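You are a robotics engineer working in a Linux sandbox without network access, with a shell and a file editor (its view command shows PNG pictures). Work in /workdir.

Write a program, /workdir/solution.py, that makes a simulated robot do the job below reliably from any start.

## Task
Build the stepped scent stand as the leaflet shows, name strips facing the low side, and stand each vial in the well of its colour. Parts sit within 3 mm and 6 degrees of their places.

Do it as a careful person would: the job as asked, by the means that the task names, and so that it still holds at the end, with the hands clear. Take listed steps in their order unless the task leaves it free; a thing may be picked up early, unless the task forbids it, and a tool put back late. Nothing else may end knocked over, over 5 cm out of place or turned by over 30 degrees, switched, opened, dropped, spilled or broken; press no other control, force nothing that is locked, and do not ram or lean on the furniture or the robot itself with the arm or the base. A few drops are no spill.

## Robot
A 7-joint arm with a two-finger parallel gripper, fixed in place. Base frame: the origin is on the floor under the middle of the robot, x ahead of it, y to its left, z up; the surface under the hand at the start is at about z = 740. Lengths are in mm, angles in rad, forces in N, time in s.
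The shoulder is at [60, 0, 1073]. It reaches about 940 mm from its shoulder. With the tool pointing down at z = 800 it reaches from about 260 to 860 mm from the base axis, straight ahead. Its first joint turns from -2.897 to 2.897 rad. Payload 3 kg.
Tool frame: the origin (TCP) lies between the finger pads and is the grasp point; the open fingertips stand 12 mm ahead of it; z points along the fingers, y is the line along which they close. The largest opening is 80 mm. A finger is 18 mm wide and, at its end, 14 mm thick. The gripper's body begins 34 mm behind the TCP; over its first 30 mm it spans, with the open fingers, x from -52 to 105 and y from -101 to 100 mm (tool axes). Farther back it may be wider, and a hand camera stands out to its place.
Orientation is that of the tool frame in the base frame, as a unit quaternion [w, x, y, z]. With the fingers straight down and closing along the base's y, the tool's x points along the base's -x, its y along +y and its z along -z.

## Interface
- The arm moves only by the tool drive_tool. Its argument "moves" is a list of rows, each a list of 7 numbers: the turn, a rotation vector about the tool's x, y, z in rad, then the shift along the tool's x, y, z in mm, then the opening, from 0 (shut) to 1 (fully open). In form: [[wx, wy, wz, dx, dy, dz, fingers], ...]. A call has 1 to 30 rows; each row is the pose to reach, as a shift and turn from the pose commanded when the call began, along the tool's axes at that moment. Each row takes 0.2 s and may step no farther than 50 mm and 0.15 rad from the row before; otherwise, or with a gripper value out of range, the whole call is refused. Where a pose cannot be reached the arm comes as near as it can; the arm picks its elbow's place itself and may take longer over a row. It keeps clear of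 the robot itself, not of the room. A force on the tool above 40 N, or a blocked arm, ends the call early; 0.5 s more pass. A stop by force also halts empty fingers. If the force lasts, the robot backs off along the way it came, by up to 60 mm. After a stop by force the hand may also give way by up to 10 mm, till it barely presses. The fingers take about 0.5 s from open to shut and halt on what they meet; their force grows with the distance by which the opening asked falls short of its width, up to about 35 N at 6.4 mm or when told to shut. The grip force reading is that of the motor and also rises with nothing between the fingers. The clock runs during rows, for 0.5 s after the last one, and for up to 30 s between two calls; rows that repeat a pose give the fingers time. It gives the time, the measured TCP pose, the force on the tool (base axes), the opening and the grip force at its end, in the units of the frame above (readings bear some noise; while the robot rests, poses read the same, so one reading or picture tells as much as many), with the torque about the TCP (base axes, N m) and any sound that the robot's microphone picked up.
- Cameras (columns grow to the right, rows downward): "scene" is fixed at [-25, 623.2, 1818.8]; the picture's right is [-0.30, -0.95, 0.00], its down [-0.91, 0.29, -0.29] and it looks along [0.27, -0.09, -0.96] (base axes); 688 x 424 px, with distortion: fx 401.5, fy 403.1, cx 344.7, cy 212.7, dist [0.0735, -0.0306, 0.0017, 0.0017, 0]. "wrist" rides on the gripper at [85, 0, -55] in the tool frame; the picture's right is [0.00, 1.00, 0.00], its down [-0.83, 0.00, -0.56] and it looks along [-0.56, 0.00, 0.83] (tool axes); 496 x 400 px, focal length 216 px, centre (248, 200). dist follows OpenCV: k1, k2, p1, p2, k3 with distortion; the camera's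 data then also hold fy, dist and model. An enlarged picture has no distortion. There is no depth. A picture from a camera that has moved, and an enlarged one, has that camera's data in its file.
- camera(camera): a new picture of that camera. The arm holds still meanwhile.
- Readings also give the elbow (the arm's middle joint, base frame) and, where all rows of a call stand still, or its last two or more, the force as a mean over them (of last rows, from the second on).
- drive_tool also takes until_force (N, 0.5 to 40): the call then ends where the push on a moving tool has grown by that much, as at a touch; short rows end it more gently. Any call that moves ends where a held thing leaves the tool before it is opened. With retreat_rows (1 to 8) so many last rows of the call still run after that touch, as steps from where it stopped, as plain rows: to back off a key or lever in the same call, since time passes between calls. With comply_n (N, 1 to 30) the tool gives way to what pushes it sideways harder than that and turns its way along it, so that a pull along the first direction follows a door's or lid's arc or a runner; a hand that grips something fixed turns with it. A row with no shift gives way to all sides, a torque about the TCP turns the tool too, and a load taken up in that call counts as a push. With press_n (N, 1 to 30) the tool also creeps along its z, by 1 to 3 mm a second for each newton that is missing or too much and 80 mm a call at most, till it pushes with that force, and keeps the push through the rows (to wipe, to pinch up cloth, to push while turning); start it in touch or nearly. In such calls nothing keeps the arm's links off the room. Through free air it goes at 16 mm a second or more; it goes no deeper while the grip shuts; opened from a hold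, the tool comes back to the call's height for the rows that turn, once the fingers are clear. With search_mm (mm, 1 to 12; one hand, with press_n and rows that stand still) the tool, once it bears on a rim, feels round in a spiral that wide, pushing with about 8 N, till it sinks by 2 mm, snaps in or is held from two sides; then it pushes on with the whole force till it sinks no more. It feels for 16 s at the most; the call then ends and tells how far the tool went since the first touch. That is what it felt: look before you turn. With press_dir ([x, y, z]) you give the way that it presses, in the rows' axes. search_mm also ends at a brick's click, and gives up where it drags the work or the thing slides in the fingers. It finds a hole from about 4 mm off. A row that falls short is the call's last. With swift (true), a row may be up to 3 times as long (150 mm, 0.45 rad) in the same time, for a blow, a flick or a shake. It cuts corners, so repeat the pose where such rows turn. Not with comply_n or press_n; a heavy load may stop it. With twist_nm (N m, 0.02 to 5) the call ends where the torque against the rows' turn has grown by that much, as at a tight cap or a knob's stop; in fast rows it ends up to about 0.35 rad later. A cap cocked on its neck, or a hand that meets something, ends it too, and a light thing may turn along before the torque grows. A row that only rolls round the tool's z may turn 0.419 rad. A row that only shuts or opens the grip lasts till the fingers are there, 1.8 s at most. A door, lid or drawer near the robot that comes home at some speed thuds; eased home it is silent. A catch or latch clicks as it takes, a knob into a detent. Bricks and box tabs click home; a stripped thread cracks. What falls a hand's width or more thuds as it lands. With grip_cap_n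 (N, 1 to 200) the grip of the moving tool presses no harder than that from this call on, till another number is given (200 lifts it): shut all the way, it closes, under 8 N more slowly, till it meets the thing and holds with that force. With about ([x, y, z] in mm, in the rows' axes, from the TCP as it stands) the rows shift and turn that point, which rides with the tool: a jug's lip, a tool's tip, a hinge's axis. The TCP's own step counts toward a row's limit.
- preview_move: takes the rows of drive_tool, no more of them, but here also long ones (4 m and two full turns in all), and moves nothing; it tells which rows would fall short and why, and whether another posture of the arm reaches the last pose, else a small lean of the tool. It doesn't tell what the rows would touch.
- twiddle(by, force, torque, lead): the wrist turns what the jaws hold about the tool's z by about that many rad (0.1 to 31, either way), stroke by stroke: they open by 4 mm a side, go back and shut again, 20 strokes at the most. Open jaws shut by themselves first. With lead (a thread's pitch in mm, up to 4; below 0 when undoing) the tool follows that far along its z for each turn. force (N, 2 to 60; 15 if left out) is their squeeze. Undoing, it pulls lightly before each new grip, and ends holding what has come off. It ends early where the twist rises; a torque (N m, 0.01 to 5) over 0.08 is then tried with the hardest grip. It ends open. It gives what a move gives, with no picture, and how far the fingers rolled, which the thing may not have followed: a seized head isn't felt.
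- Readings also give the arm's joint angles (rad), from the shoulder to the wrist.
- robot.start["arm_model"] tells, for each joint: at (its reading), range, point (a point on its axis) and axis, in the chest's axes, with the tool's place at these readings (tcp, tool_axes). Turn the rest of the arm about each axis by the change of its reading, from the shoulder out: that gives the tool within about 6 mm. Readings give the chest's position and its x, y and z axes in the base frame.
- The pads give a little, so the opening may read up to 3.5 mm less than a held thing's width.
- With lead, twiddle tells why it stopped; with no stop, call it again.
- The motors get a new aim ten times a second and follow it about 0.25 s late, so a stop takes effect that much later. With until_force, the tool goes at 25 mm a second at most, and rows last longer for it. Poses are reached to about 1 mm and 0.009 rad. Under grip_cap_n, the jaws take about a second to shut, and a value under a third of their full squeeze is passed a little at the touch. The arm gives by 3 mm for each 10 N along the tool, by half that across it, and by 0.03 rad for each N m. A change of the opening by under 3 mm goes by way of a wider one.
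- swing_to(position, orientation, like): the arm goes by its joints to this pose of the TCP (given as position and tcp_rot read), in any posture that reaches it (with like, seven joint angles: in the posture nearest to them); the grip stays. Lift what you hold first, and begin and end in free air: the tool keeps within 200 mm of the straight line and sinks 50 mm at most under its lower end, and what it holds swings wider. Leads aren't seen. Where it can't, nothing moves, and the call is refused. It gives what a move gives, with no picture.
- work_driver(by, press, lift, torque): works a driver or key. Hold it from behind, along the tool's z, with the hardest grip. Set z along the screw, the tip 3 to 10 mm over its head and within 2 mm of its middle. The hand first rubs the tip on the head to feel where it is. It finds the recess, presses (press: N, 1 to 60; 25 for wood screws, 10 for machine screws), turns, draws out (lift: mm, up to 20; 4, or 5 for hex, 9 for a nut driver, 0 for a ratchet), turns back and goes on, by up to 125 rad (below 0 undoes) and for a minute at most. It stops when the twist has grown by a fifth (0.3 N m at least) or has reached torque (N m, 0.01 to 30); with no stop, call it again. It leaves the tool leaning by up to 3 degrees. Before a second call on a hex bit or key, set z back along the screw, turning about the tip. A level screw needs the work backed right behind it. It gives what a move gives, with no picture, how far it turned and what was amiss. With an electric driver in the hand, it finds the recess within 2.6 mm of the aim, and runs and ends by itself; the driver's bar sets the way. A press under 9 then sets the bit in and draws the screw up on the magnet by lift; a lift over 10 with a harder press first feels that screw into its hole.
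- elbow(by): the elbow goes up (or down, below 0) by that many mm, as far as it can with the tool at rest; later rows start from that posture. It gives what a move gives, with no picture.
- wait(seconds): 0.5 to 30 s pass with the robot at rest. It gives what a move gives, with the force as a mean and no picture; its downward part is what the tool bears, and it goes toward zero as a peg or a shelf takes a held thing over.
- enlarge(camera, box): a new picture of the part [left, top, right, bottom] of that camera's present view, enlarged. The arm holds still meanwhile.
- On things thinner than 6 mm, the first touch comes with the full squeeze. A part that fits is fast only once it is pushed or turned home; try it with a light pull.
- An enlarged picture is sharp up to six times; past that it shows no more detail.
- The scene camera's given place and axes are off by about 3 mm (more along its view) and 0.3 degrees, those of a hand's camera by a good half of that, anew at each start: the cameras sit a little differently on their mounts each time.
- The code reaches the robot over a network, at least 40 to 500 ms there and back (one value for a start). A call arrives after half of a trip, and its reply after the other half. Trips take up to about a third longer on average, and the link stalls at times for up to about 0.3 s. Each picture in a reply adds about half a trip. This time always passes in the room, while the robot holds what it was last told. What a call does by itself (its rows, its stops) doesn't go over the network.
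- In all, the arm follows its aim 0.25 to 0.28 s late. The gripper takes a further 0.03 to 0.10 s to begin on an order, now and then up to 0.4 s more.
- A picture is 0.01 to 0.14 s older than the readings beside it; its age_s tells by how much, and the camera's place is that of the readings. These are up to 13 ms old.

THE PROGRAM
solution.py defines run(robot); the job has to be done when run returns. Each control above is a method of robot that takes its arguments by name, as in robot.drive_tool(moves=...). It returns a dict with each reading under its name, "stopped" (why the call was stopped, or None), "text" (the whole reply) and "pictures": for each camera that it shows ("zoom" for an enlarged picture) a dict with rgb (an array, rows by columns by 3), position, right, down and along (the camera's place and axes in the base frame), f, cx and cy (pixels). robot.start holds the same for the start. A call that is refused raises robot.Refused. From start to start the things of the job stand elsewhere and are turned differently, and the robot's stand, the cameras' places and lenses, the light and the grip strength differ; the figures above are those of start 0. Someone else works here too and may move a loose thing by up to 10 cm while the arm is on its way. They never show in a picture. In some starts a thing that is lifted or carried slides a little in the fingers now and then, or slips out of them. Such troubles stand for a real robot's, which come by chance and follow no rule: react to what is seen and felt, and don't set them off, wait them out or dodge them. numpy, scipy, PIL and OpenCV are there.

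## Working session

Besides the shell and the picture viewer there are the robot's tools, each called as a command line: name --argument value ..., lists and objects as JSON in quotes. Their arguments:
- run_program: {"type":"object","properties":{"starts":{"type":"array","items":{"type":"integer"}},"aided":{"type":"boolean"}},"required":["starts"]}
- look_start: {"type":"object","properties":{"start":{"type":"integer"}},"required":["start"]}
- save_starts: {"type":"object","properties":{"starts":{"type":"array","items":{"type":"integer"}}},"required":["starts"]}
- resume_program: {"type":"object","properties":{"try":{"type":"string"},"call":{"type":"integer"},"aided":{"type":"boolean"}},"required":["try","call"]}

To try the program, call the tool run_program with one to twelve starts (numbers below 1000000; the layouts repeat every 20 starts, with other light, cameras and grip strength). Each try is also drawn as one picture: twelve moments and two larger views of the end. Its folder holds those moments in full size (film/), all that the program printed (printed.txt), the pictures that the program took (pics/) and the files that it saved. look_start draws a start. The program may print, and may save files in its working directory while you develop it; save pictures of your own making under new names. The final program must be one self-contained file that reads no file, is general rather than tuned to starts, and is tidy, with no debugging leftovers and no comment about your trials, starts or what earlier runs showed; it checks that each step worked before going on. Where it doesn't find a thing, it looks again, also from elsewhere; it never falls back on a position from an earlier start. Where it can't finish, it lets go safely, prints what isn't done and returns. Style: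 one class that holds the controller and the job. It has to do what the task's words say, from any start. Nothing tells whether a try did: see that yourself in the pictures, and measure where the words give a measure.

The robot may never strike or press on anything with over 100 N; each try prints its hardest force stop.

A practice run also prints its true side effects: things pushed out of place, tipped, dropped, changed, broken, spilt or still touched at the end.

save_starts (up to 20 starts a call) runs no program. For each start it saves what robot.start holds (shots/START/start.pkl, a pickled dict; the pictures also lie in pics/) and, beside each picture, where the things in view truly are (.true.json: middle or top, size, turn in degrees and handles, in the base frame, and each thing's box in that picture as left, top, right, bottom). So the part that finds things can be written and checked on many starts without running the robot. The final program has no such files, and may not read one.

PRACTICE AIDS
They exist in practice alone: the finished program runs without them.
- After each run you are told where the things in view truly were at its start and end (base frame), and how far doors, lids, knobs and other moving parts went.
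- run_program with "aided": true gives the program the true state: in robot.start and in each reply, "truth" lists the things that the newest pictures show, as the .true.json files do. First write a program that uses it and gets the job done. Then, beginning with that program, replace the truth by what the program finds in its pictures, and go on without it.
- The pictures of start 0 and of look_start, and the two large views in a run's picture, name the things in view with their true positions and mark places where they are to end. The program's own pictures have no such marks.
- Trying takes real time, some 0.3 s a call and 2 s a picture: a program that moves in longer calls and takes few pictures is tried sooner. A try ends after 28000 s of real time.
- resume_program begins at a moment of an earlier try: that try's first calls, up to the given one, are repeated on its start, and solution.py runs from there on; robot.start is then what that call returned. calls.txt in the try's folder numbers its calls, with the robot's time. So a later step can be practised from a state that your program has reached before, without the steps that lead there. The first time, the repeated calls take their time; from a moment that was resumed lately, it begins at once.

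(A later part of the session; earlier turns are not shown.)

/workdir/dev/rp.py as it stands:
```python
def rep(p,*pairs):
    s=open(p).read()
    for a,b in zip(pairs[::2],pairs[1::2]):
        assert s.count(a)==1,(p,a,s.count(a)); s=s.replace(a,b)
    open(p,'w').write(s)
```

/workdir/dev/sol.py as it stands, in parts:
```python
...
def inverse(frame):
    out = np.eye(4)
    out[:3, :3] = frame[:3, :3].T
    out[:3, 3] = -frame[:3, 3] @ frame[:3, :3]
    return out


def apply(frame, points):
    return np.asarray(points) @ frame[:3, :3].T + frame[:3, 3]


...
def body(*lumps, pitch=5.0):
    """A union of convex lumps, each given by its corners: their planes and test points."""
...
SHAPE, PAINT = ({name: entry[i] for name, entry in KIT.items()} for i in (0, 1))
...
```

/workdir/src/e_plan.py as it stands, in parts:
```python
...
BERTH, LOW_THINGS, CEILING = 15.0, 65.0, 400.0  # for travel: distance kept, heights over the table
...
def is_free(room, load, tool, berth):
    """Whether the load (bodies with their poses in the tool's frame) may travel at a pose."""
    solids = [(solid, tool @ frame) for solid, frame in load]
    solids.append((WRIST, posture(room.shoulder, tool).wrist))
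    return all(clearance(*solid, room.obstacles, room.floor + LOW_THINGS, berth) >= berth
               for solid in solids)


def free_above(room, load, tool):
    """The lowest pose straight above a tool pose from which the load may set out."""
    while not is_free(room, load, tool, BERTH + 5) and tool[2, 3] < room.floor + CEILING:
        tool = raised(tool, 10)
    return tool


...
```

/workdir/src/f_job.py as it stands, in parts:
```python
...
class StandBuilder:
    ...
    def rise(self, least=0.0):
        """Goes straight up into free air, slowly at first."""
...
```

```bash
cd /workdir && ls && wc -l src/*.py solution.py && cmp solution.py dev/keep/final4.py && cat src/e_plan.py
```

```text
dev
pics
runs
shots
solution.py
src
start0
view
   150 src/a_geometry.py
    94 src/b_arm.py
   192 src/c_parts.py
   405 src/d_vision.py
   146 src/e_plan.py
   825 src/f_job.py
  1812 solution.py
  3624 total
# ---------------------------------------------------------------- planning

TAKING_PLAYS, LEAVING_PLAYS = (24, 14, 8), (12, 7)
STEEPEST = 62 * DEG  # lean of the tool
EASY, AWKWARD = 10.0, 20.0  # costs of a move
BERTH, LOW_THINGS, CEILING = 15.0, 65.0, 400.0  # for travel: distance kept, heights over the table
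POLAR_STEP = (0.025, 18, 18, 0.12, 0.1, 0.1)


def strain(arm, slack):
    """What a posture costs; infinite where a joint comes too near its limit."""
    off_middle = abs(arm.roll + 45 * DEG)
    margins = arm.spare - 3, arm.bend / DEG - 12, 100 - arm.twist / DEG, 150 - off_middle / DEG
    if min(margins) < -2 * slack:
        return np.inf
    return ((max(0, 35 - arm.spare) / 15) ** 2 + (max(0, 10 - arm.spare) / 2) ** 2
            + (arm.twist / 0.8) ** 2 + (max(0, off_middle - 125 * DEG) / 0.3) ** 2
            + 0.1 * abs(arm.roll))


def clearance(solid, frame, obstacles, floor, enough):
    """A body's distance from the table and the obstacles, told only up to `enough`."""
    return min([enough, apply(frame, solid.points)[:, 2].min() - floor]
               + [gap(solid, frame, *obstacle, enough) for obstacle in obstacles])


def stance(room, place, twins, grasp, plays, limit=np.inf, slack=0.0):
    """The cheapest way to have the hand round a part at a place, or None.

    room holds the shoulder, the table's height and the obstacles; twins are the turns that
    leave the part as it is; plays are how far the fingers may open beyond it, the best first;
    slack, added to the room's, is how much of the margins may be used up.
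    """
    slack += room.slack
    options = [(twin, place @ twin @ grasp.pose) for twin in twins]
    options = [(twin, tool, posture(room.shoulder, tool)) for twin, tool in options
               if tilt_of(tool) < STEEPEST + 2 * slack * DEG and (tilt_of(tool) / 0.4) ** 2 < limit]
    best = None
    for twin, tool, arm in sorted(options, key=lambda option: strain(option[2], slack)):
        cost = strain(arm, slack) + (tilt_of(tool) / 0.4) ** 2 + tilt_of(tool) / 0.5
        if cost >= limit:
            continue
        hand = clearance(HAND, tool, room.obstacles, room.floor, 15)
        cost += ((15 - hand) / 4) ** 2
        if hand < 3 - slack or cost >= limit:
            continue
        if clearance(WRIST, arm.wrist, room.obstacles, room.floor, 15) < 15:
            continue
        for play in plays:
            opening = round(min(grasp.width + play, FULL_OPENING))
            tips = clearance(fingers(opening), tool, room.obstacles, room.floor - 5, 6)
            total = cost + ((6 - tips) / 1.5) ** 2 + (plays[0] - play) / 8
            if tips > 1.5 - slack and total < limit:
                best, limit = Record(tool=tool, twin=twin, opening=opening, cost=total), total
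            if tips >= 6:
                break
    return best


def faces_up(shape, place, grasp):
    """Whether the hand can come from above to a grasp of a part at a place."""
    return np.min(place[2] @ shape.twins @ grasp.pose[:, 2]) < -np.cos(STEEPEST)


def choose_grasp(room, shape, start, goal, enough=0.0, limit=np.inf):
    """The cheapest move (or one cheap enough) that takes a part from start to goal, or None."""
    best = None
    for grasp in sorted(shape.grasps, key=lambda one: one.cost + 6 * tilt_of(start @ one.pose)):
        left = limit - grasp.cost
        if left <= 0 or not all(faces_up(shape, end, grasp) for end in (start, goal)):
            continue
        take = stance(room, start, shape.twins, grasp, TAKING_PLAYS, left)
        put = take and stance(room, goal, shape.twins, grasp, LEAVING_PLAYS, left - take.cost)
        if put:
            limit = grasp.cost + take.cost + put.cost
            best = Record(grasp=grasp, take=take, put=put, goal=goal, cost=limit, drags=False)
            if limit <= enough:
                break
    return best


def rests_from(shape, place, grasps):
    """The ways to rest that one of some grasps can turn a part into, the nearest first."""
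    rests = [rest for rest in shape.rests + shape.perches
             if any(faces_up(shape, rest, grasp) for grasp in grasps)]
    return sorted(rests, key=lambda rest: -rest[2, :3] @ place[2, :3])


def choose_drag(room, start, goal):
    """A move that draws a shelf nearer under the fingertips, till it can be gripped, or None."""
    pressed = Record(body=SHELF.body, twins=SHELF.twins, grasps=SHELF.presses)
    inward = unit((room.shoulder - start[:3, 3]) * (1, 1, 0))
    ways = [apply(pose(turn=angle * DEG * Z), inward) for angle in (0, -30, 30, -60, 60)]
    for distance in range(20, 161, 20):
        ways = [way for way in ways if clearance(
            SHELF.body, pose((distance + 10) * way) @ start, room.obstacles, -np.inf, 5) >= 5]
        for way in ways:
            onward = choose_grasp(room, SHELF, pose(distance * way) @ start, goal, EASY)
            move = (onward and onward.cost < AWKWARD
                    and choose_grasp(room, pressed, start, pose((distance + 10) * way) @ start))
            if move:
                move.drags = True
                return move
    return None


def is_free(room, load, tool, berth):
    """Whether the load (bodies with their poses in the tool's frame) may travel at a pose."""
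    solids = [(solid, tool @ frame) for solid, frame in load]
    solids.append((WRIST, posture(room.shoulder, tool).wrist))
    return all(clearance(*solid, room.obstacles, room.floor + LOW_THINGS, berth) >= berth
               for solid in solids)


def free_above(room, load, tool):
    """The lowest pose straight above a tool pose from which the load may set out."""
    while not is_free(room, load, tool, BERTH + 5) and tool[2, 3] < room.floor + CEILING:
        tool = raised(tool, 10)
    return tool


def route(room, load, start, end):
    """The lowest free path between two free poses, round the shoulder and upright, or None."""
    ends = np.array([to_polar(room.shoulder, start), to_polar(room.shoulder, end)])
    spare = min([25] + [posture(room.shoulder, tool).spare for tool in (start, end)])
    lowest = ends[:, 2].max()
    heights = np.arange(lowest, max(lowest + 1, room.floor + CEILING), 20)
    for height, farthest in product(heights, (np.inf, ends[:, 1].min(), 500)):
        lifted = ends.copy()
        lifted[:, 2] = height
        upright = lifted * (1, 1, 1, 1, 0, 0)
        upright[:, 1] = upright[:, 1].clip(None, farthest)
        stops = [ends[0], lifted[0], *upright, lifted[1], ends[1]]
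        if norm(turn_of(inverse(start) @ end)) < 0.4 and farthest == np.inf:
            del stops[2:4]
        path = [start]
        for polar in [a + (b - a) * share for a, b in zip(stops, stops[1:]) for share in
                      np.linspace(0, 1, int(np.ceil(norm((b - a) / POLAR_STEP))) + 1)[1:]]:
            path.append(from_polar(room.shoulder, polar, spare))
            if not is_free(room, load, path[-1], BERTH):
                break
        else:
            return path + [end]
    return None
```

```bash
cd /workdir && cat dev/t43.py && cat dev/build.py && cat dev/rp.py
```

```text
# carried paths: how far they stray toward the rim beyond their ends, and how high they go
from t8 import *
tot=[]
for s in range(int(sys.argv[1]),int(sys.argv[2])):
    B=maker(s);B.choose_seating();o=[];B.rise=B.right_elbow=lambda *a:None
    for name in list(B.seats):
        for _ in range(5):
            m=B.next_move(name)
            if not m.drags:
                B.places.pop(m.name);B.held=Record(name=m.name,pose=m.grasp.pose,width=m.grasp.width);B.tool=B.aim=m.take.tool;B.width=m.grasp.width;B.opening=0
                P=[];B.follow=P.extend;t=time.time();B.travel(m.put.tool,0);t=time.time()-t
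                c=np.array([apply(p@inverse(m.grasp.pose),SHAPE[m.name].body.centre) for p in P]);out=(np.c_[c[:,:2],np.ones(len(c))]@B.table.rim.T).max(1)
                tot.append((out.max()-max(out[0],out[-1],-60),c[:,2].max()-740,t))
                if tot[-1][0]>12 or tot[-1][1]>260:o.append('%s out%.0f(%.0f) h%.0f'%(m.name[:6],out.max(),max(out[0],out[-1]),tot[-1][1]))
                B.held=None
            B.places[m.name]=m.goal
            if B.is_seated(name):break
        B.done.add(name)
    if o:print(s,'; '.join(o),flush=True)
tot=np.array(tot);print('strays',(tot[:,0]>12).sum(),'of',len(tot),'mean h %.0f, max time %.1f'%(tot[:,1].mean(),tot[:,2].max()))
import glob,sys
s=''.join(open(f).read() for f in sorted(glob.glob('/workdir/src/*.py')))
open('/workdir/dev/sol.py','w').write(s)
if len(sys.argv)>1:
    if sys.argv[1]!='final':
        for f in sys.argv[1:]: s+='\n\n'+open(f).read()
    open('/workdir/solution.py','w').write(s)
def rep(p,*pairs):
    s=open(p).read()
    for a,b in zip(pairs[::2],pairs[1::2]):
        assert s.count(a)==1,(p,a,s.count(a)); s=s.replace(a,b)
    open(p,'w').write(s)
```

```bash
cd /workdir && sed -n 1,420p src/f_job.py
```

```text
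# ---------------------------------------------------------------- the job

TABLE = 740.0
FARTHEST_BEARING = 100 * DEG  # beyond it the arm nears its own stand
SAG = 16.0  # room left under a carried part, in case it slides
TRIES = 15  # moves and setbacks allowed for each part
PARKED = 320.0  # height of the hand over the table at the end


class StandBuilder:
    """The controller and the job. A step that goes wrong raises RuntimeError and is tried anew."""

    def __init__(self, robot):
        self.robot, self.setbacks = robot, (RuntimeError, robot.Refused)
        start = robot.start
        self.shoulder = start["chest position"] + np.dot(start["arm_model"]["point"][1],
                                                         start["chest axes"])
        self.read(start)
        self.aim, self.opening = self.tool, FULL_OPENING
        self.mount, self.floor, self.tint = pose(), TABLE, None
        self.places, self.lost, self.done = {}, set(KIT), set()
        self.unfound, self.searches = set(), 0
        self.snags = []  # where the fingers met something that is no part of the kit
        self.slack = 0.0  # how much of the margins is given up to get at a part
        self.seats = seating(CHEEKS, (-SLOT_X, SLOT_X))
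        self.held = self.table = None

    # ------------------------------------------------------------ moving

    def read(self, reply):
        turn = Rotation.from_quat(np.roll(reply["tcp_rot"], -1)).as_rotvec()
        self.tool, self.width = pose(reply["position"], turn), reply["width"]
        self.joints, self.push = reply["joint angles"], norm(reply["wrist_force"])

    def drive(self, aims, **options):
        """Drives through the poses and tells whether something stopped the arm.

        Rows count from the pose last commanded. The aim stands for that pose, drawn toward
        the measured one, so that each call steers out a part of the last one's error.
        """
        for first in range(0, len(aims), 22):
            batch = aims[first:first + 22]
            rows = [[*turn_of(step), *step[:3, 3], self.opening / FULL_OPENING]
                    for step in inverse(self.aim) @ batch]
            reply = self.robot.drive_tool(moves=np.array(rows).tolist(), **options)
            self.read(reply)
            lag = inverse(batch[-1]) @ self.tool
            astray = reply["stopped"] or norm(lag[:3, 3]) > 12 or norm(turn_of(lag)) > 0.04
            steered = batch[-1] @ pose(0.6 * lag[:3, 3], 0.4 * turn_of(lag))
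            self.aim = self.tool if astray else steered
            if self.held and self.width < self.held.width - 5:
                name = self.held.name
                self.places[name], self.held = self.held_place(), None
                self.lost.add(name)
                raise RuntimeError(f"the {name} slipped out")
            if astray:
                return True
        return False

    def follow(self, path, stride=35.0, **touch):
        aims = paced([self.aim, *path], stride, 0.125)
        if self.drive(aims + aims[-1:], **touch):
            raise RuntimeError("the arm did not get through")

    def settle(self, target, tolerance):
        """Comes down to a pose, or to a touch, steering out what the joints' friction leaves."""
        way = inverse(self.aim) @ target
        if norm(way[:3, 3]) > 9 or norm(turn_of(way)) > 0.05:
            self.follow([raised(target, 5)], 15, until_force=6)
        for height in (2.5, 0, 0, 0, 0, 0):
            if self.drive([raised(target, height)]):
                raise RuntimeError("the arm did not get through")
            slant = norm(turn_of(inverse(target) @ self.tool))
            miss = max(norm((self.tool - target)[:2, 3]), 70 * slant)
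            if self.push > 7 or height == 0 and miss < tolerance:
                break

    def lower(self, height, stride, **touch):
        """Goes straight down to a height of the TCP, or till it touches."""
        bottom = raised(self.aim, height - self.tool[2, 3])
        self.drive(paced([self.aim, bottom], stride, 0.1), **touch)

    def press(self, aims, force, **options):
        self.drive(aims, press_n=force, press_dir=(-self.aim[2, :3]).tolist(), **options)

    def feel_in(self, height):
        """Lowers the held part into its seat, giving way sideways; tells whether it got down."""
        self.lower(height - 5, 2, until_force=8, comply_n=1.5)
        if self.tool[2, 3] > height + 1.5:
            self.press([self.aim] * 8, 8, comply_n=1.5)
        if height + 5 < self.tool[2, 3] < height + 18:
            self.press([self.aim] * 3, 8, search_mm=3.5)
            self.press([self.aim] * 5, 8, comply_n=1.5)
        return self.tool[2, 3] < height + 2.5

    def right_elbow(self):
        """Brings the elbow back on top where it has drifted aside."""
        for _ in range(3):
            if abs(self.joints[2]) > 0.4:
                self.read(self.robot.elbow(by=100))
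                self.aim = self.tool
        if abs(self.joints[2]) > 1:
            self.rise(self.floor + CEILING - self.aim[2, 3])
            like = np.multiply(self.joints, (0, 0, 0, 1, 0, 1, 1))
            like[0] = to_polar(self.shoulder, self.tool)[0]
            quaternion = np.roll(Rotation.from_rotvec(turn_of(self.tool)).as_quat(), 1)
            with suppress(self.robot.Refused):
                self.read(self.robot.swing_to(position=self.tool[:3, 3].tolist(),
                                              orientation=quaternion.tolist(), like=like.tolist()))
            self.aim = self.tool

    def set_fingers(self, opening):
        if opening != self.opening:
            self.opening = opening
            self.drive([self.aim] * 2)

    def room(self, without=(), places=None):
        things = [(SHAPE[name].body, place) for name, place in (places or self.places).items()
                  if name not in without and name not in self.lost]
        return Record(shoulder=self.shoulder, floor=self.floor, obstacles=self.snags + things,
                      slack=self.slack)

    def held_place(self):
        return self.tool @ inverse(self.held.pose)

    def load(self):
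        """The bodies that move with the tool; the held part also as far down as it may slide."""
        load = [(HAND, pose()), (fingers(round(max(self.width, self.opening))), pose())]
        for sag in (0, SAG) if self.held else ():
            place = raised(self.held_place(), -sag)
            load.append((SHAPE[self.held.name].body, inverse(self.tool) @ place))
        return load

    def rise(self, least=0.0):
        """Goes straight up into free air, slowly at first."""
        top = free_above(self.room(), self.load(), raised(self.aim, max(least, 0)))
        height = top[2, 3] - self.aim[2, 3]
        if height > 1:
            first = raised(self.aim, min(20, height))
            if self.drive(paced([self.aim, first], 4, 0.1) + paced([first, top], 20, 0.1)):
                raise RuntimeError("the arm was stopped on its way up")

    def travel(self, target, opening):
        """Goes to the lowest free pose straight above a target."""
        self.rise()
        self.right_elbow()
        self.opening = 0 if self.held else opening
        room, load = self.room(), self.load()
        path = route(room, load, free_above(room, load, self.aim), free_above(room, load, target))
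        if path is None:
            raise RuntimeError("there is no free way")
        self.follow(path)

    # ------------------------------------------------------------ looking

    def picture(self):
        """A view from the hand camera; it also shows how the held part sits in the fingers."""
        picture = self.robot.camera(camera="wrist")["pictures"]["wrist"]
        view = make_view(picture, self.mount, self.tool, self.width)
        if self.held:
            shape, back = SHAPE[self.held.name], inverse(self.tool)
            in_hand = Record(**{**vars(view), "camera": back @ view.camera})
            blockers = [(solid, back @ place) for solid, place in self.room().obstacles]
            slide = fit_in_hand(shape, inverse(self.held.pose), in_hand, blockers, -back[:3, 2])
            self.held.pose = self.held.pose @ inverse(slide)
            cover(view.clear, view, apply(self.held_place(), shape.body.points))
        balance(view, self.tint)
        return view

    def views_from(self, spots):
        """Views from spots given as bearing, distance and height over the table."""
        views = []
        for bearing, distance, height in spots:
            bearing = np.clip(bearing, -FARTHEST_BEARING, FARTHEST_BEARING)
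            polar = bearing, max(distance, 370), self.floor + height + 40 * bool(self.held), 0, 0, 0
            with suppress(*self.setbacks):  # a view from short of the spot serves as well
                self.travel(from_polar(self.shoulder, polar, 30), FULL_OPENING)
            views.append(self.picture())
        return views

    def views_round(self, place):
        """Three views of a place, from other spots at each search."""
        x, y, _ = place[:3, 3] - self.shoulder
        bearing, distance = np.arctan2(y, x), np.hypot(x, y)
        self.rise(self.floor + 200 - self.aim[2, 3])
        return self.views_from([
            (bearing + 90 * np.sin(angle) / distance, distance + 70 * np.cos(angle), 230)
            for angle in np.array([-60, 180, 60]) * DEG + self.searches])

    def survey(self):
        """Views of all the table round the place that the scene camera looks at."""
        scene = self.robot.start["pictures"]["scene"]
        eye, along = np.array(scene["position"]), np.array(scene["along"])
        x, y, _ = eye + along * (self.floor - eye[2]) / along[2] - self.shoulder
        middle = np.arctan2(y, x)
        way, near, far = ((45, 410, 650), (60, 480, 740))[self.searches % 2]
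        way *= DEG if to_polar(self.shoulder, self.tool)[0] < middle else -DEG
        self.rise(self.floor + 290 - self.aim[2, 3])
        return self.views_from([(middle + a, near, 290) for a in np.linspace(-way, way, 5)]
                               + [(middle - a, far, 310) for a in np.linspace(-way, way, 6)])

    def assembly(self, names, guess):
        """The first of some things at a guessed place, with what it carries.

        Gives the members (shape, pose) that show where it is, and what may hide them.
        """
        name, riders = names[0], self.riders(names[0])
        carried = [(SHAPE[rider], guess @ inverse(self.places[name]) @ self.places[rider])
                   for rider in riders if rider not in self.lost]
        return ([(SHAPE[name], guess)] + [rider for rider in carried if rider[0] is SHELF],
                self.room([*names, *riders]).obstacles
                + [(shape.body, place) for shape, place in carried if shape is not SHELF])

    def examine(self, name, guess, views, spread):
        """Fits a thing to the views; gives its pose and how well the edges agree."""
        members, blockers = self.assembly([name], guess)
        found = fit(members, views, blockers, self.floor, spread)
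        found.pose = found.motion @ guess
        if SHAPE[name] is VIAL and self.is_in_well(found.pose):
            found.score += 0.25 * ring_masked(found.pose, views, blockers)
        return found

    def is_in_well(self, place):
        return place[2, 2] > 0.98 and any(
            norm((self.places[carrier] @ seat - place)[:3, 3]) < 5
            for carrier, seat in self.seats.values() if carrier in ROWS and carrier in self.places)

    def second_opinion(self, name, found, views):
        """A fit, or a clearly better one a little to its side or one well farther along."""
        beside = circle(12, 0, sides=5) if found.score < PLAIN else []
        along = [x * found.pose[:3, 0] for x in WELLS if x and name in ("base", *ROWS)]
        for shifts in (beside, along):
            fits = [self.examine(name, pose(shift) @ found.pose, views, ROUGH) for shift in shifts]
            better = [other for other in fits if other.amount > 35
                      and weight_of_evidence(other) > 1.15 * weight_of_evidence(found)]
            found = max(better, key=weight_of_evidence, default=found)
        return found

    def painted(self, names, place, views):
        """How well the colours at a place fit each of some things of one shape."""
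        members, blockers = self.assembly(names, place)
        colours = colours_at(apply(place, SHAPE[names[0]].skin), views,
                             blockers + [(shape.body, frame) for shape, frame in members])
        return np.array([paint_share(colours, PAINT[name]) for name in names])

    def riders(self, name):
        """The parts that a thing carries."""
        if name == "rack" and name in self.places:
            feet = apply(self.places[name], corners((-RACK_X, RACK_X), [0], [RACK_FLOOR]))
            return [cheek for cheek in CHEEKS
                    if cheek in self.places and norm(self.places[cheek][:3, 3] - feet).min() < 5]
        parts = [part for part in self.done if self.seats[part][0] == name]
        return parts + [rider for part in parts for rider in self.riders(part)]

    def is_built_in(self, name):
        return name in CHEEKS and name in self.done and not self.done.isdisjoint(ROWS)

    def note(self, name, place):
        """Notes where a thing is; what it carries has gone along."""
        for rider in self.riders(name):
            self.places[rider] = place @ inverse(self.places[name]) @ self.places[rider]
        self.places[name] = place
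        self.lost.discard(name)

    def review(self, views, near, needed=(), least=ABSENT):
        """Brings the things near a place up to date, and tells which of them are gone.

        A thing is gone with less than the least score, a needed one unless it is seen for sure.
        """
        gone = []
        for name in [name for name in KIT if name in self.places and name not in self.lost]:
            if (self.is_built_in(name) or any(name in self.riders(other) for other in self.lost)
                    or name not in needed and norm((self.places[name] - near)[:2, 3]) > 230):
                continue
            place = self.places[name]
            level = any(norm((rest - place)[2, :3]) < 1e-3 for rest in SHAPE[name].rests)
            found = self.examine(name, place, views, CLOSE if level else LOOSE)
            if found.amount < (35 if name in needed else 70):
                continue
            if name in needed:
                found = self.second_opinion(name, found, views)
            unseated = name in needed and name in self.done and not self.is_seated(name, found.pose)
            if unseated or found.score < (SURE if name in needed else least):
                gone.append(name)
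                self.lost.add(name)
            elif found.score > SURE and (name in needed or name not in self.done):
                self.note(name, found.pose)
        return gone

    def look(self, *needed):
        gone = self.review([self.picture()], self.tool, needed)
        if gone:
            raise RuntimeError("not seen where it was: " + ", ".join(gone))

    def slots(self):
        """The poses in which a cheek can stand in the base or the rack."""
        boards = ("base", SLOT_X, SLOT_FLOOR), ("rack", RACK_X, RACK_FLOOR)
        return [self.places[board] @ pose((side * x, 0, floor), yaw * Z)
                for (board, x, floor), yaw, side in product(boards, (0, np.pi), (-1, 1))
                if board not in self.lost]

    def sightings(self, names, chart, rest, floor):
        """Poses on a floor at which the outline and the colour of one of some things show."""
        shape = SHAPE[names[0]]
        for guess in sweep(chart, shape, rest, floor):
            faces_robot = guess[:3, 1] @ (guess[:3, 3] - self.shoulder) >= 0
            near_base = norm((guess - self.places.get("base", guess))[:3, 3]) <= 600
            if shape is LEAFLET and not (faces_robot and near_base):
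                continue
            if self.painted(names, guess, chart.views).max() > 0.25:
                yield guess

    def level_finds(self, names, chart, fallen):
        """Fits of lost things of one shape that rest level on the table, in a slot or a seat."""
        shape, rests = SHAPE[names[0]], [pose()]
        guesses = [self.places[name] for name in names if name in self.places]
        if shape is CHEEK:
            racked = self.sightings(names, chart, pose(), self.floor + RACK_FLOOR)
            guesses, rests = [*self.slots(), *islice(racked, 4)], []
        if fallen and names[0] in self.seats:
            guesses, rests = guesses + [self.goal(name) for name in names], shape.rests
        for rest in rests:
            guesses += islice(self.sightings(names, chart, rest, self.floor), 2 * len(names) + 5)
        for shelf in [rider for rider in self.riders(names[0]) if rider in ROWS]:
            seat = self.seats[shelf][1]
            guesses += [guess @ pose(turn=yaw * Z) @ inverse(seat) for yaw in (0, np.pi)
                        for guess in sweep(chart, SHELF, pose(), self.floor + seat[2, 3], 2)]
        finds = sorted((self.examine(names[0], guess, chart.views, ROUGH) for guess in guesses),
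                       key=weight_of_evidence, reverse=True)
        return finds + [self.second_opinion(names[0], found, chart.views) for found in finds[:2]]

    def paint_layers(self, name, views):
        things = [(SHAPE[other].body, place, PAINT[other]) for other, place in self.places.items()
                  if other not in self.lost]
        return [stray_paint(view, PAINT[name], things) for view in views]

    def askew_finds(self, name, chart, level):
        """Fits of a part that has come to lie on or against other things."""
        def merit(found):
            sunk = -clearance(shape.body, found.pose, self.room().obstacles, self.floor, 0)
            found.overlap = overlap(shape, found.pose, views, layers)
            if shape is VIAL:  # only its cap is painted all over
                cap = self.painted([name], found.pose, views)[0]
                found.overlap = 0.7 * found.overlap + 0.6 * cap
            return found.score * found.amount ** 0.5 * found.overlap / (1 + (sunk / 15) ** 2)

        shape, last = SHAPE[name], np.array([*self.places[name][:2, 3], self.floor])
        views, layers = chart.views, self.paint_layers(name, chart.views)
        guesses = tumble(shape, views, layers, last - (220, 220, 0), last + (220, 220, 170))
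        tops = {round(apply(place, solid.points)[:, 2].max() / 4) * 4
                for solid, place in self.room().obstacles
                if solid is SHELF.body or solid is BASE.body}
        level = level + [self.examine(name, guess, views, ASKEW)
                         for top, rest in product(tops, shape.rests if shape is VIAL else [])
                         for guess in islice(self.sightings([name], chart, rest, top), 5)]
        guesses += [found.pose for found in sorted(level, key=merit)[-8:]]
        for kept, varied in ((12, 0), (6, 3), (10, 0), (4, 2), (8, 0), (3, 0), (0, 0)):
            finds = sorted((self.examine(name, guess, views, ASKEW) for guess in guesses),
                           key=merit, reverse=True)
            guesses = [found.pose for found in finds[:kept]]
            guesses += [best @ change for best in guesses[:varied] for change in lookalikes(shape)]
        for found in finds:
            found.score -= 0.1  # a fit with more freedom has to be clearly better
        return [found for found in finds if found.overlap > 0.7
                and clearance(shape.body, found.pose, [], self.floor, 0) > -5]

    def search(self, views, fallen):
        """Looks for the lost things in the views: upright on the table, or fallen anyhow."""
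        eyes = np.array([view.camera[:2, 3] for view in views])
        chart = make_chart(views, eyes.min(0) - 250, eyes.max(0) + 400)
        for shape in (BASE, SHELF, CHEEK, RACK, LEAFLET, VIAL):
            names = [name for name in KIT if name in self.lost and SHAPE[name] is shape]
            if not names:
                continue
            finds = self.level_finds(names, chart, fallen)
            for name in names:
                if fallen and name in self.seats and name in self.places:
                    finds += self.askew_finds(name, chart, finds)
            riders = [rider for other in self.lost for rider in self.riders(other)]
            taken, kept, merits = self.room(riders + [*CHEEKS] * (shape is SHELF)).obstacles, [], []
            for found in sorted(finds, key=weight_of_evidence, reverse=True):
                clear_of_well = raised(found.pose, WELL_DEPTH * (shape is VIAL))
                if (found.amount > 40
                        and clearance(shape.body, clear_of_well, taken, -np.inf, 0) > -3.5):
                    merit = [self.likelihood(name, found, views) for name in names]
                    if any(merit):
                        taken.append((shape.body, found.pose))
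                        kept.append(found.pose)
                        merits.append(merit)
            for k, i in zip(*linear_sum_assignment(np.reshape(merits, (-1, len(names))), True)):
                if merits[k][i]:
                    self.note(names[i], self.right_way_round(names[i], kept[k], views, fallen))

    def likelihood(self, name, found, views):
        """How well a fit passes for a thing; the farther from its last place, the more is asked."""
        way = norm((found.pose - self.places.get(name, found.pose))[:2, 3])
        merit = found.score * self.painted([name], found.pose, views)[0]
        if merit < ABSENT or found.score < DOUBTFUL + min(way, 450) / 2400:
            return 0.0
        if name in ROWS and found.pose[2, 2] < 0.5 and overlap(
                SHELF, found.pose, views, self.paint_layers(name, views)) < 0.6:
            return 0.0
        return merit * found.amount ** 0.2 / (1 + way / 5000)

    def right_way_round(self, name, place, views, fallen):
        """Settles the half turns that a board's outline leaves open."""
        def wells_seen(place):
            return sum(paint_share(colours_at(apply(place, circle(15.8, 16, x)), views,
                                              [(SHELF.body, place)]), paint)
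                       for x, paint in zip(WELLS, ROWS[name][:2]))

        options = [place, place @ pose(turn=np.pi * Z)]
        if name in ("base", "rack"):
            before = self.places.get(name, place)
            return max(options, key=lambda option: option[:3, 0] @ before[:3, 0])
        if name not in ROWS:
            return place
        options += [option @ pose(16 * Z, np.pi * X) for option in options if fallen]
        return max(options, key=lambda option: wells_seen(option) - 0.15 * option[2, 2])
```

```bash
cd /workdir && sed -n 420,830p src/f_job.py
```

```text
    def find_kit(self):
        """Finds the kit, the table's height, the light's tint and the hand camera's mount."""
        views, boards = [], {"base", *CHEEKS, *ROWS}
        while self.lost and self.searches < 2 + bool(self.lost & boards):
            views = (views if self.searches == 1 else []) + self.survey()
            self.searches += 1
            self.tint = np.median([unit(light_grey(view)) for view in views], 0)
            for view in views:
                balance(view, self.tint)
            for _ in range(2):  # what was found with a wrong mount is not kept
                self.places, self.lost = {}, set(KIT)
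                self.search(views, fallen=False)
                self.calibrate(views)
                self.calibrate(views)
            for name in self.places:
                self.places[name] = self.examine(name, self.places[name], views, CLOSE).pose
            self.search(views, fallen=False)
        if self.lost & boards:
            raise RuntimeError("not found: " + ", ".join(sorted(self.lost)))
        things = self.room().obstacles
        feet = np.vstack([apply(place, solid.points)[:, :2] for solid, place in things])
        self.table = Record(views=views, things=things, rim=ConvexHull(feet).equations)

    def calibrate(self, views):
        names = [name for name in self.places if SHAPE[name] is not CHEEK
                 and name not in ("rack", "leaflet")]
        members = [(SHAPE[name], self.places[name]) for name in names]
        self.mount, rise, motions = calibrate(members, views, self.room(names).obstacles,
                                              self.floor, self.mount)
        self.floor += rise
        motions = dict(zip(names, motions))
        for name, place in self.places.items():
            self.places[name] = motions.get(name, pose(rise * Z)) @ place
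        for view in views:
            view.camera = view.given @ self.mount

    def find_lost(self):
        """Looks for the lost things round where they were last, then all over the table."""
        def go_through(views, near):
            carriers = [name for name in KIT if self.lost.intersection(self.riders(name))]
            self.review(views, near, ["base", *carriers])
            self.search(views, fallen=True)
            if self.review(views, near, least=DOUBTFUL):
                self.search(views, fallen=True)

        views, tried = [], []
        for name in [name for name in KIT if name in self.lost and name in self.places]:
            place = self.places[name]
            if name in self.lost and all(norm((place - other)[:2, 3]) > 100 for other in tried):
                tried.append(place)
                views += self.views_round(place)
                go_through(views, place)
        if self.lost:
            go_through(views + self.survey(), self.places["base"])
        self.searches += 1
        self.unfound = set(self.lost)
        self.done = {name for name in self.done if self.is_built_in(name) or self.is_seated(name)}

    def goal(self, name, places=None):
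        carrier, seat = self.seats[name]
        return (places or self.places)[carrier] @ seat

    def is_seated(self, name, place=None):
        if name in self.lost or name not in self.places:
            return False
        miss = inverse(self.goal(name)) @ (self.places[name] if place is None else place)
        angle = np.arccos(min(miss[2, 2], 1)) if SHAPE[name] is VIAL else norm(turn_of(miss))
        centre = SHAPE[name].body.centre
        return norm(apply(miss, centre) - centre) < 3.5 and angle < 6 * DEG

    # ------------------------------------------------------------ planning

    def cost_in_turn(self, name, place, enough=EASY, cleared=False):
        """What it will cost to seat a part from a place (None: its seat) when its turn comes.

        cleared leaves out the vials that are still loose then.
        """
        order, places = list(self.seats), dict(self.places)
        for earlier in order[:order.index(name)]:
            if earlier not in self.done:
                places[earlier] = self.goal(earlier, places)
        loose = [later for later in order[order.index(name):] if cleared and SHAPE[later] is VIAL]
        goal = self.goal(name, places)
        move = choose_grasp(self.room([name, *loose], places), SHAPE[name],
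                            goal if place is None else place, goal, enough)
        return move.cost if move else np.inf

    def choose_seating(self):
        """Picks the stand's low side and the cheeks' order so that the hand has most room."""
        def trouble(name):
            cost = self.cost_in_turn(name, self.places[name], 1)
            if cost < EASY:
                return cost
            cleared = self.cost_in_turn(name, self.places[name], 1, cleared=True)
            seat = self.cost_in_turn(name, None)
            risk = 8 * max(seat - AWKWARD, 0)  # a seat barely in reach may turn out beyond it
            return min(min(cost, cleared + EASY, seat + 2 * AWKWARD) + risk, 30 * AWKWARD)

        def total(base, seats, count=None):
            self.places["base"], self.seats = base, seats
            return sum(trouble(name) for name in list(seats)[:count] if name not in self.lost)

        orders = [seating(CHEEKS[::i], (-k * SLOT_X, k * SLOT_X)) for i in (1, -1) for k in (1, -1)]
        options = [(base, min(orders, key=lambda seats: total(base, seats, len(CHEEKS))))
                   for base in (self.places["base"], self.places["base"] @ pose(turn=np.pi * Z))]
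        self.places["base"], self.seats = min(options, key=lambda option: total(*option))

    def free_spots(self, name, near, keep_clear=(), rest=None):
        """Poses for a part on bare table within easy reach, the near and roomy ones first.

        Unless a way to rest is given, it stands upright there, a cheek in a free slot.
        """
        solid, spots = SHAPE[name].body, []
        obstacles = self.room([name]).obstacles + list(keep_clear)
        if name in CHEEKS and rest is None:
            yield from (slot for slot in self.slots() if norm((slot - near)[:3, 3]) > 10
                        and clearance(solid, raised(slot, 15), obstacles, -np.inf, 0) >= 0)
            return
        yaws, border = range(0, 360, 45), 70 if SHAPE[name] is VIAL else 10
        if rest is None:
            rest, yaws, border = pose(), (0, 90) if name in ROWS else [0], 20
        for yaw in yaws if name in CHEEKS else ():  # a cheek may also lie on the base
            spot = self.places["base"] @ pose(22 * Z, yaw * DEG * Z) @ rest
            spot[:2, 3] -= (apply(spot, solid.centre) - self.places["base"][:3, 3])[:2]
            if clearance(solid, raised(spot, 10), obstacles, -np.inf, 8) >= 8:
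                yield spot
        for distance in range(400, 741, 20):
            for bearing in np.arange(-FARTHEST_BEARING, FARTHEST_BEARING, 20 / distance):
                spot = pose((*self.shoulder[:2], self.floor), bearing * Z) @ pose(distance * X)
                if max(self.table.rim @ (*spot[:2, 3], 1)) > -border:
                    continue
                for turned in [spot @ pose(turn=yaw * DEG * Z) @ rest for yaw in yaws]:
                    space = clearance(solid, turned, obstacles, -np.inf, 70)
                    if space > 15:
                        spots.append((norm((spot - near)[:2, 3]) - 4 * space, turned))
        offered = []
        for _, spot in sorted(spots, key=lambda entry: entry[0]):
            if all(norm((spot - other)[:3] @ (40, 40, 40, 1)) > 39 for other in offered):
                under = apply(spot, solid.points) * (1, 1, 0) + self.floor * Z
                colours = colours_at(under, self.table.views, self.table.things)
                if len(colours) == 0 or paint_share(colours, "table") > 0.9:
                    offered.append(spot)
                    yield spot

    def loose_vials(self):
        return [name for name in self.places
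                if SHAPE[name] is VIAL and name not in self.done | self.lost]

    def plan(self, name, goal, fixed=()):
        """The first move toward getting a part to a goal: it may be to clear a vial away."""
        shape, start = SHAPE[name], self.places[name]
        loose = [vial for vial in self.loose_vials() if vial not in (name, *fixed)]
        move = choose_grasp(self.room([name]), shape, start, goal)
        if not move or move.cost > EASY:
            cleared = self.room([name, *loose])
            better = (choose_grasp(cleared, shape, start, goal)
                      or shape is SHELF and choose_drag(cleared, start, goal))
            if better and (not move or better.cost + EASY < move.cost):
                swept = [(shape.body, better.goal)] + [
                    (solid, end.tool) for end in (better.take, better.put)
                    for solid in (HAND, fingers(end.opening))]
                space = {vial: clearance(VIAL.body, self.places[vial], swept, -np.inf, 9)
                         for vial in loose}
                if min(space.values(), default=9) < 8:
                    return self.plan_aside(min(space, key=space.get), swept, (name, *fixed)) or (
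                        move and Record(name=name, **vars(move)))
                move = better
        return move and Record(name=name, **vars(move))

    def easy_spots(self, name, keep_clear=()):
        """Free spots from where a part is easy to seat."""
        least = self.cost_in_turn(name, None)
        return (spot for spot in islice(self.free_spots(name, self.places[name], keep_clear), 25)
                if self.cost_in_turn(name, spot) < least + EASY)

    def plan_aside(self, name, keep_clear=(), fixed=()):
        """The first move toward getting a part to an easy spot."""
        moves = (self.plan(name, spot, fixed) for spot in self.easy_spots(name, keep_clear))
        return next(filter(None, moves), None)

    def plan_turn(self, name):
        """The first move toward setting a fallen part down so that the hand can right it.

        Failing that, it is set down in another way, to go on from there.
        """
        def leads_on(spot):
            return any(choose_grasp(room, shape, spot, end, np.inf, 2 * AWKWARD) for end in ends)

        def differs(spot):
            return norm((spot - start)[2, :3]) > 0.05 and spot[2, 2] > start[2, 2] - 0.3

        shape, start, room = SHAPE[name], self.places[name], self.room([name])
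        ends = [self.goal(name), *islice(self.easy_spots(name), 8)]
        cleared = self.room([name, *self.loose_vials()])
        grasps = [grasp for grasp in shape.grasps
                  if stance(cleared, start, shape.twins, grasp, TAKING_PLAYS)]
        moves = (self.plan(name, spot) for suits in (leads_on, differs)
                 for rest in rests_from(shape, start, grasps)
                 for spot in islice(self.free_spots(name, start, rest=rest), 120) if suits(spot))
        return next(filter(None, moves), None)

    def next_move(self, name):
        """The next move for the part in turn; a later part that it would shut in goes first."""
        for later in self.seats:
            if later != name and later not in self.done | self.lost and later not in CHEEKS:
                cost = self.cost_in_turn(later, self.places[later], AWKWARD, cleared=True)
                move = cost > AWKWARD and self.plan_aside(later)
                if move and move.name == later and not move.drags and cost - EASY > max(
                        move.cost, self.cost_in_turn(later, move.goal)):
                    return move
        return (self.plan(name, self.goal(name)) or self.plan_aside(name)
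                or self.places[name][2, 2] < 0.99 and self.plan_turn(name))

    # ------------------------------------------------------------ handling

    def reach_for(self, move):
        """Brings the open fingers to a part, looking on the way."""
        name, take = move.name, move.take
        self.travel(take.tool, take.opening)
        for height in (32, 24, 0):
            self.look(name)
            tool = self.places[name] @ take.twin @ move.grasp.pose
            shift = norm((tool - take.tool)[:3, 3])
            if shift > 6 or shift > 1.5 and not stance(
                    self.room([name]), self.places[name], [take.twin], move.grasp,
                    [take.opening - move.grasp.width]):
                raise RuntimeError(f"the grasp no longer suits the {name}")
            if height:
                self.settle(raised(tool, height), 1)
            if height == 24:
                self.lower(tool[2, 3], 3, until_force=5)
        if norm((self.tool - tool)[:3, 3]) > 4:
            self.snags.append((fingers(take.opening), raised(self.tool, -5)))
            raise RuntimeError(f"the fingers did not get to the {name}")

    def take(self, move):
        """Grips the part that the fingers are round and lifts it."""
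        name, grasp = move.name, move.grasp
        self.set_fingers(0)
        if abs(self.width + 1 - grasp.width) > 3.5:
            self.set_fingers(move.take.opening)
            self.lost.add(name)
            raise RuntimeError(f"the fingers missed the {name}")
        offset = inverse(self.places.pop(name) @ move.take.twin @ grasp.pose) @ self.tool
        self.snags, self.slack = [], 0.0
        self.held = Record(name=name, width=grasp.width, misses=0, bias=np.zeros(3), tried=[],
                           pose=grasp.pose @ pose(offset[:3, 3] * (1, 0, 1), turn_of(offset) * Y))
        self.rise(20)

    def drag(self, move):
        """Draws a shelf along the table with the fingertips on it."""
        self.lost.add(move.name)
        self.places[move.name] = move.goal
        end = pose((move.put.tool - move.take.tool)[:3, 3]) @ self.aim
        self.press([self.aim] * 4 + paced([self.aim, end], 5, 0.1), 3)

    def put(self, spot=None):
        """Sets the held part down at a spot, or else in its seat, and lets go."""
        name, shape = self.held.name, SHAPE[self.held.name]
        needed = [self.seats[name][0]] if spot is None else []

        def aim(twins):
            goal = self.goal(name) if spot is None else spot
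            put = stance(self.room(), goal, twins, self.held, LEAVING_PLAYS, slack=1.5)
            if not put:
                raise RuntimeError(f"the hand has no room to set the {name} down")
            return Record(goal=goal, **vars(put))

        put = aim(shape.twins)
        self.travel(put.tool, 0)
        self.look(*needed)
        self.follow([raised(aim([put.twin]).tool, 26)], 15, until_force=6)
        self.look(*needed)
        put = aim([put.twin])
        self.settle(pose(self.held.bias) @ raised(put.tool, 19 if shape is SHELF else 14.5), 0.6)
        above = self.tool
        if not (self.feel_in(put.tool[2, 3]) and self.lies_home(put.goal)):
            pushed = (self.tool - above)[:3, 3] * (1, 1, 0)
            self.held.bias = 0.7 * self.held.bias + pushed / max(norm(pushed) / 1.2, 1)
            raise RuntimeError(f"the {name} does not go in")
        self.let_go(put.goal, put.opening)
        spread = (CLOSE if shape is VIAL else LOOSE) if needed else ROUGH
        found = self.examine(name, put.goal, [self.picture()], spread)
        if found.amount > 35:
            if found.score < DOUBTFUL or needed and not self.is_seated(name, found.pose):
                self.lost.add(name)
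                raise RuntimeError(f"the {name} is not seen as it was set down")
            if not needed:
                self.places[name] = found.pose

    def lies_home(self, goal):
        """Whether both ends of the held board are down."""
        shape = SHAPE[self.held.name]
        if shape is VIAL:
            return True
        self.picture()
        return np.ptp(shape.body.points @ (self.held_place() - goal)[2, :3]) < 6.5

    def let_go(self, place, opening):
        self.places[self.held.name], self.held = place, None
        self.set_fingers(opening)
        self.rise(20)

    def put_aside(self):
        """Sets the held part down on a free spot other than the one tried last."""
        held, shape = self.held, SHAPE[self.held.name]
        place = self.held_place()
        for rest in [None] + (rests_from(shape, place, [held]) if place[2, 2] < 0.9 else []):
            for spot in islice(self.free_spots(held.name, place, held.tried, rest), 60):
                if stance(self.room(), spot, shape.twins, held, LEAVING_PLAYS):
                    held.tried = [(shape.body, spot)]
                    return self.put(spot)
        held.tried = []
        raise RuntimeError(f"there is no room to set the {held.name} down")

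    def put_again(self, name):
        """Goes on after a miss: the second calls for a search, the third for a new grasp."""
        self.held.misses += 1
        self.rise()
        self.look()
        if self.held.name != name or self.held.misses % 5 == 4:
            self.put_aside()
        elif self.held.misses % 5 == 2:
            self.lost.add("base")
        else:
            self.put()

    # ------------------------------------------------------------ the job

    def step(self, name):
        """Makes one move toward seating a part."""
        needed = {name, self.seats[name][0], "base"}
        if self.lost - (self.unfound - needed):
            self.find_lost()
        if self.lost & needed:
            raise RuntimeError("not found: " + ", ".join(self.lost & needed))
        if name != self.to_do()[0]:
            return None
        if self.held:
            return self.put_again(name)
        if self.is_seated(name):
            return None
        move = not self.riders(name) and self.next_move(name)
        if not move:
            self.snags, self.slack = [], min(self.slack + 0.4, 1.2)
            self.lost.add(name)
            raise RuntimeError(f"the {name} cannot be got at")
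        self.reach_for(move)
        if move.drags:
            return self.drag(move)
        self.take(move)
        to_seat = np.allclose(move.goal, self.goal(name), atol=(0.1, 0.1, 0.1, 10))
        return self.put(None if move.name == name and to_seat else move.goal)

    def inspect(self):
        """Looks the finished stand over; what is not in its seat is to be done again."""
        self.review(self.views_round(self.places["base"]), self.places["base"], ROWS)
        if self.lost - self.unfound:
            self.find_lost()
        self.done = {name for name in self.done if self.is_seated(name)}

    def to_do(self):
        return [name for name in self.seats if name not in self.done]

    def build(self):
        self.find_kit()
        self.choose_seating()
        tries = dict.fromkeys(self.seats, TRIES)
        while self.to_do() and tries[self.to_do()[0]]:
            name = self.to_do()[0]
            tries[name] -= 1
            try:
                self.step(name)
                if self.is_seated(name):
                    self.done.add(name)
                if not self.to_do():
                    self.inspect()
            except self.setbacks as setback:
                print(f"At the {name}: {setback}.")

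    def leave(self):
        """Sets down what is still held and takes the hand clear."""
        for _ in range(3):
            if self.held:
                with suppress(*self.setbacks):
                    self.put_aside()
        with suppress(*self.setbacks):
            if self.held:
                self.lower(self.floor, 4, until_force=4)
                self.let_go(self.held_place(), self.held.width + 12)
        with suppress(*self.setbacks):
            self.rise(self.floor + PARKED - self.aim[2, 3])

    def run(self):
        try:
            self.build()
        except Exception as trouble:  # whatever it is, the hand has to end empty and clear
            print(f"Stopped: {trouble!r}.")
        self.leave()
        left = ", ".join(self.to_do())
        print(f"Not done: {left}." if left else "The stand is built and filled.")


def run(robot):
    StandBuilder(robot).run()
```

```bash
cd /workdir && PYTHONPATH=dev python3 - <<'E'
from rp import rep
rep('src/e_plan.py',
'''def route(room, load, start, end):
    """The lowest free path between two free poses, round the shoulder and upright, or None."""
''','''def route(room, load, start, end, allowed=lambda tool: True):
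    """The lowest free path between two free poses, round the shoulder and upright, or None."""
''',
'''    for height, farthest in product(heights, (np.inf, ends[:, 1].min(), 500)):
''','''    nearer = [reach for reach in (ends[:, 1].min(), 500, 575, 650) if reach < ends[:, 1].max()]
    for height, farthest in product(heights, (np.inf, *nearer)):
''',
'''            if not is_free(room, load, path[-1], BERTH):
''','''            if not (allowed(path[-1]) and is_free(room, load, path[-1], BERTH)):
''')
rep('src/f_job.py',
'''        """Goes to the lowest free pose straight above a target."""
        self.rise()
''','''        """Goes to the lowest free pose straight above a target.

        Where it can, a held part keeps over the table, to be taken up again should it slip out.
        """
        def over_table(tool):
            return self.overhang(tool) < max(-60, *map(self.overhang, ends)) + 10

        self.rise()
''',
'''        path = route(room, load, free_above(room, load, self.aim), free_above(room, load, target))
''','''        ends = [free_above(room, load, tool) for tool in (self.aim, target)]
        path = self.held and route(room, load, *ends, over_table) or route(room, load, *ends)
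''',
'''    def load(self):
''','''    def overhang(self, tool):
        """How far a tool pose takes the held part beyond the stretch of table that the kit took."""
        x, y, _ = apply(tool @ inverse(self.held.pose), SHAPE[self.held.name].body.centre)
        return max(self.table.rim @ (x, y, 1))

    def load(self):
''')
E
python3 dev/build.py; export OMP_NUM_THREADS=1; (PYTHONPATH=dev timeout 560 python3 dev/t43.py 0 10 > /tmp/a.txt 2>&1 &) ; PYTHONPATH=dev timeout 560 python3 dev/t43.py 10 20 > /tmp/b.txt 2>&1; sleep 15; cat /tmp/a.txt /tmp/b.txt
```

```text
Traceback (most recent call last):
  File "/workdir/dev/t43.py", line 2, in <module>
    from t8 import *
  File "/workdir/dev/t8.py", line 2, in <module>
    from plan_draw import *
  File "/workdir/dev/plan_draw.py", line 1, in <module>
    from ds import *
  File "/workdir/dev/ds.py", line 3, in <module>
    from sol import *
  File "/workdir/dev/sol.py", line 11, in <module>
    import cv2
ModuleNotFoundError: No module named 'cv2'
Traceback (most recent call last):
  File "/workdir/dev/t43.py", line 2, in <module>
    from t8 import *
  File "/workdir/dev/t8.py", line 2, in <module>
    from plan_draw import *
  File "/workdir/dev/plan_draw.py", line 1, in <module>
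    from ds import *
  File "/workdir/dev/ds.py", line 3, in <module>
    from sol import *
  File "/workdir/dev/sol.py", line 11, in <module>
    import cv2
ModuleNotFoundError: No module named 'cv2'
```

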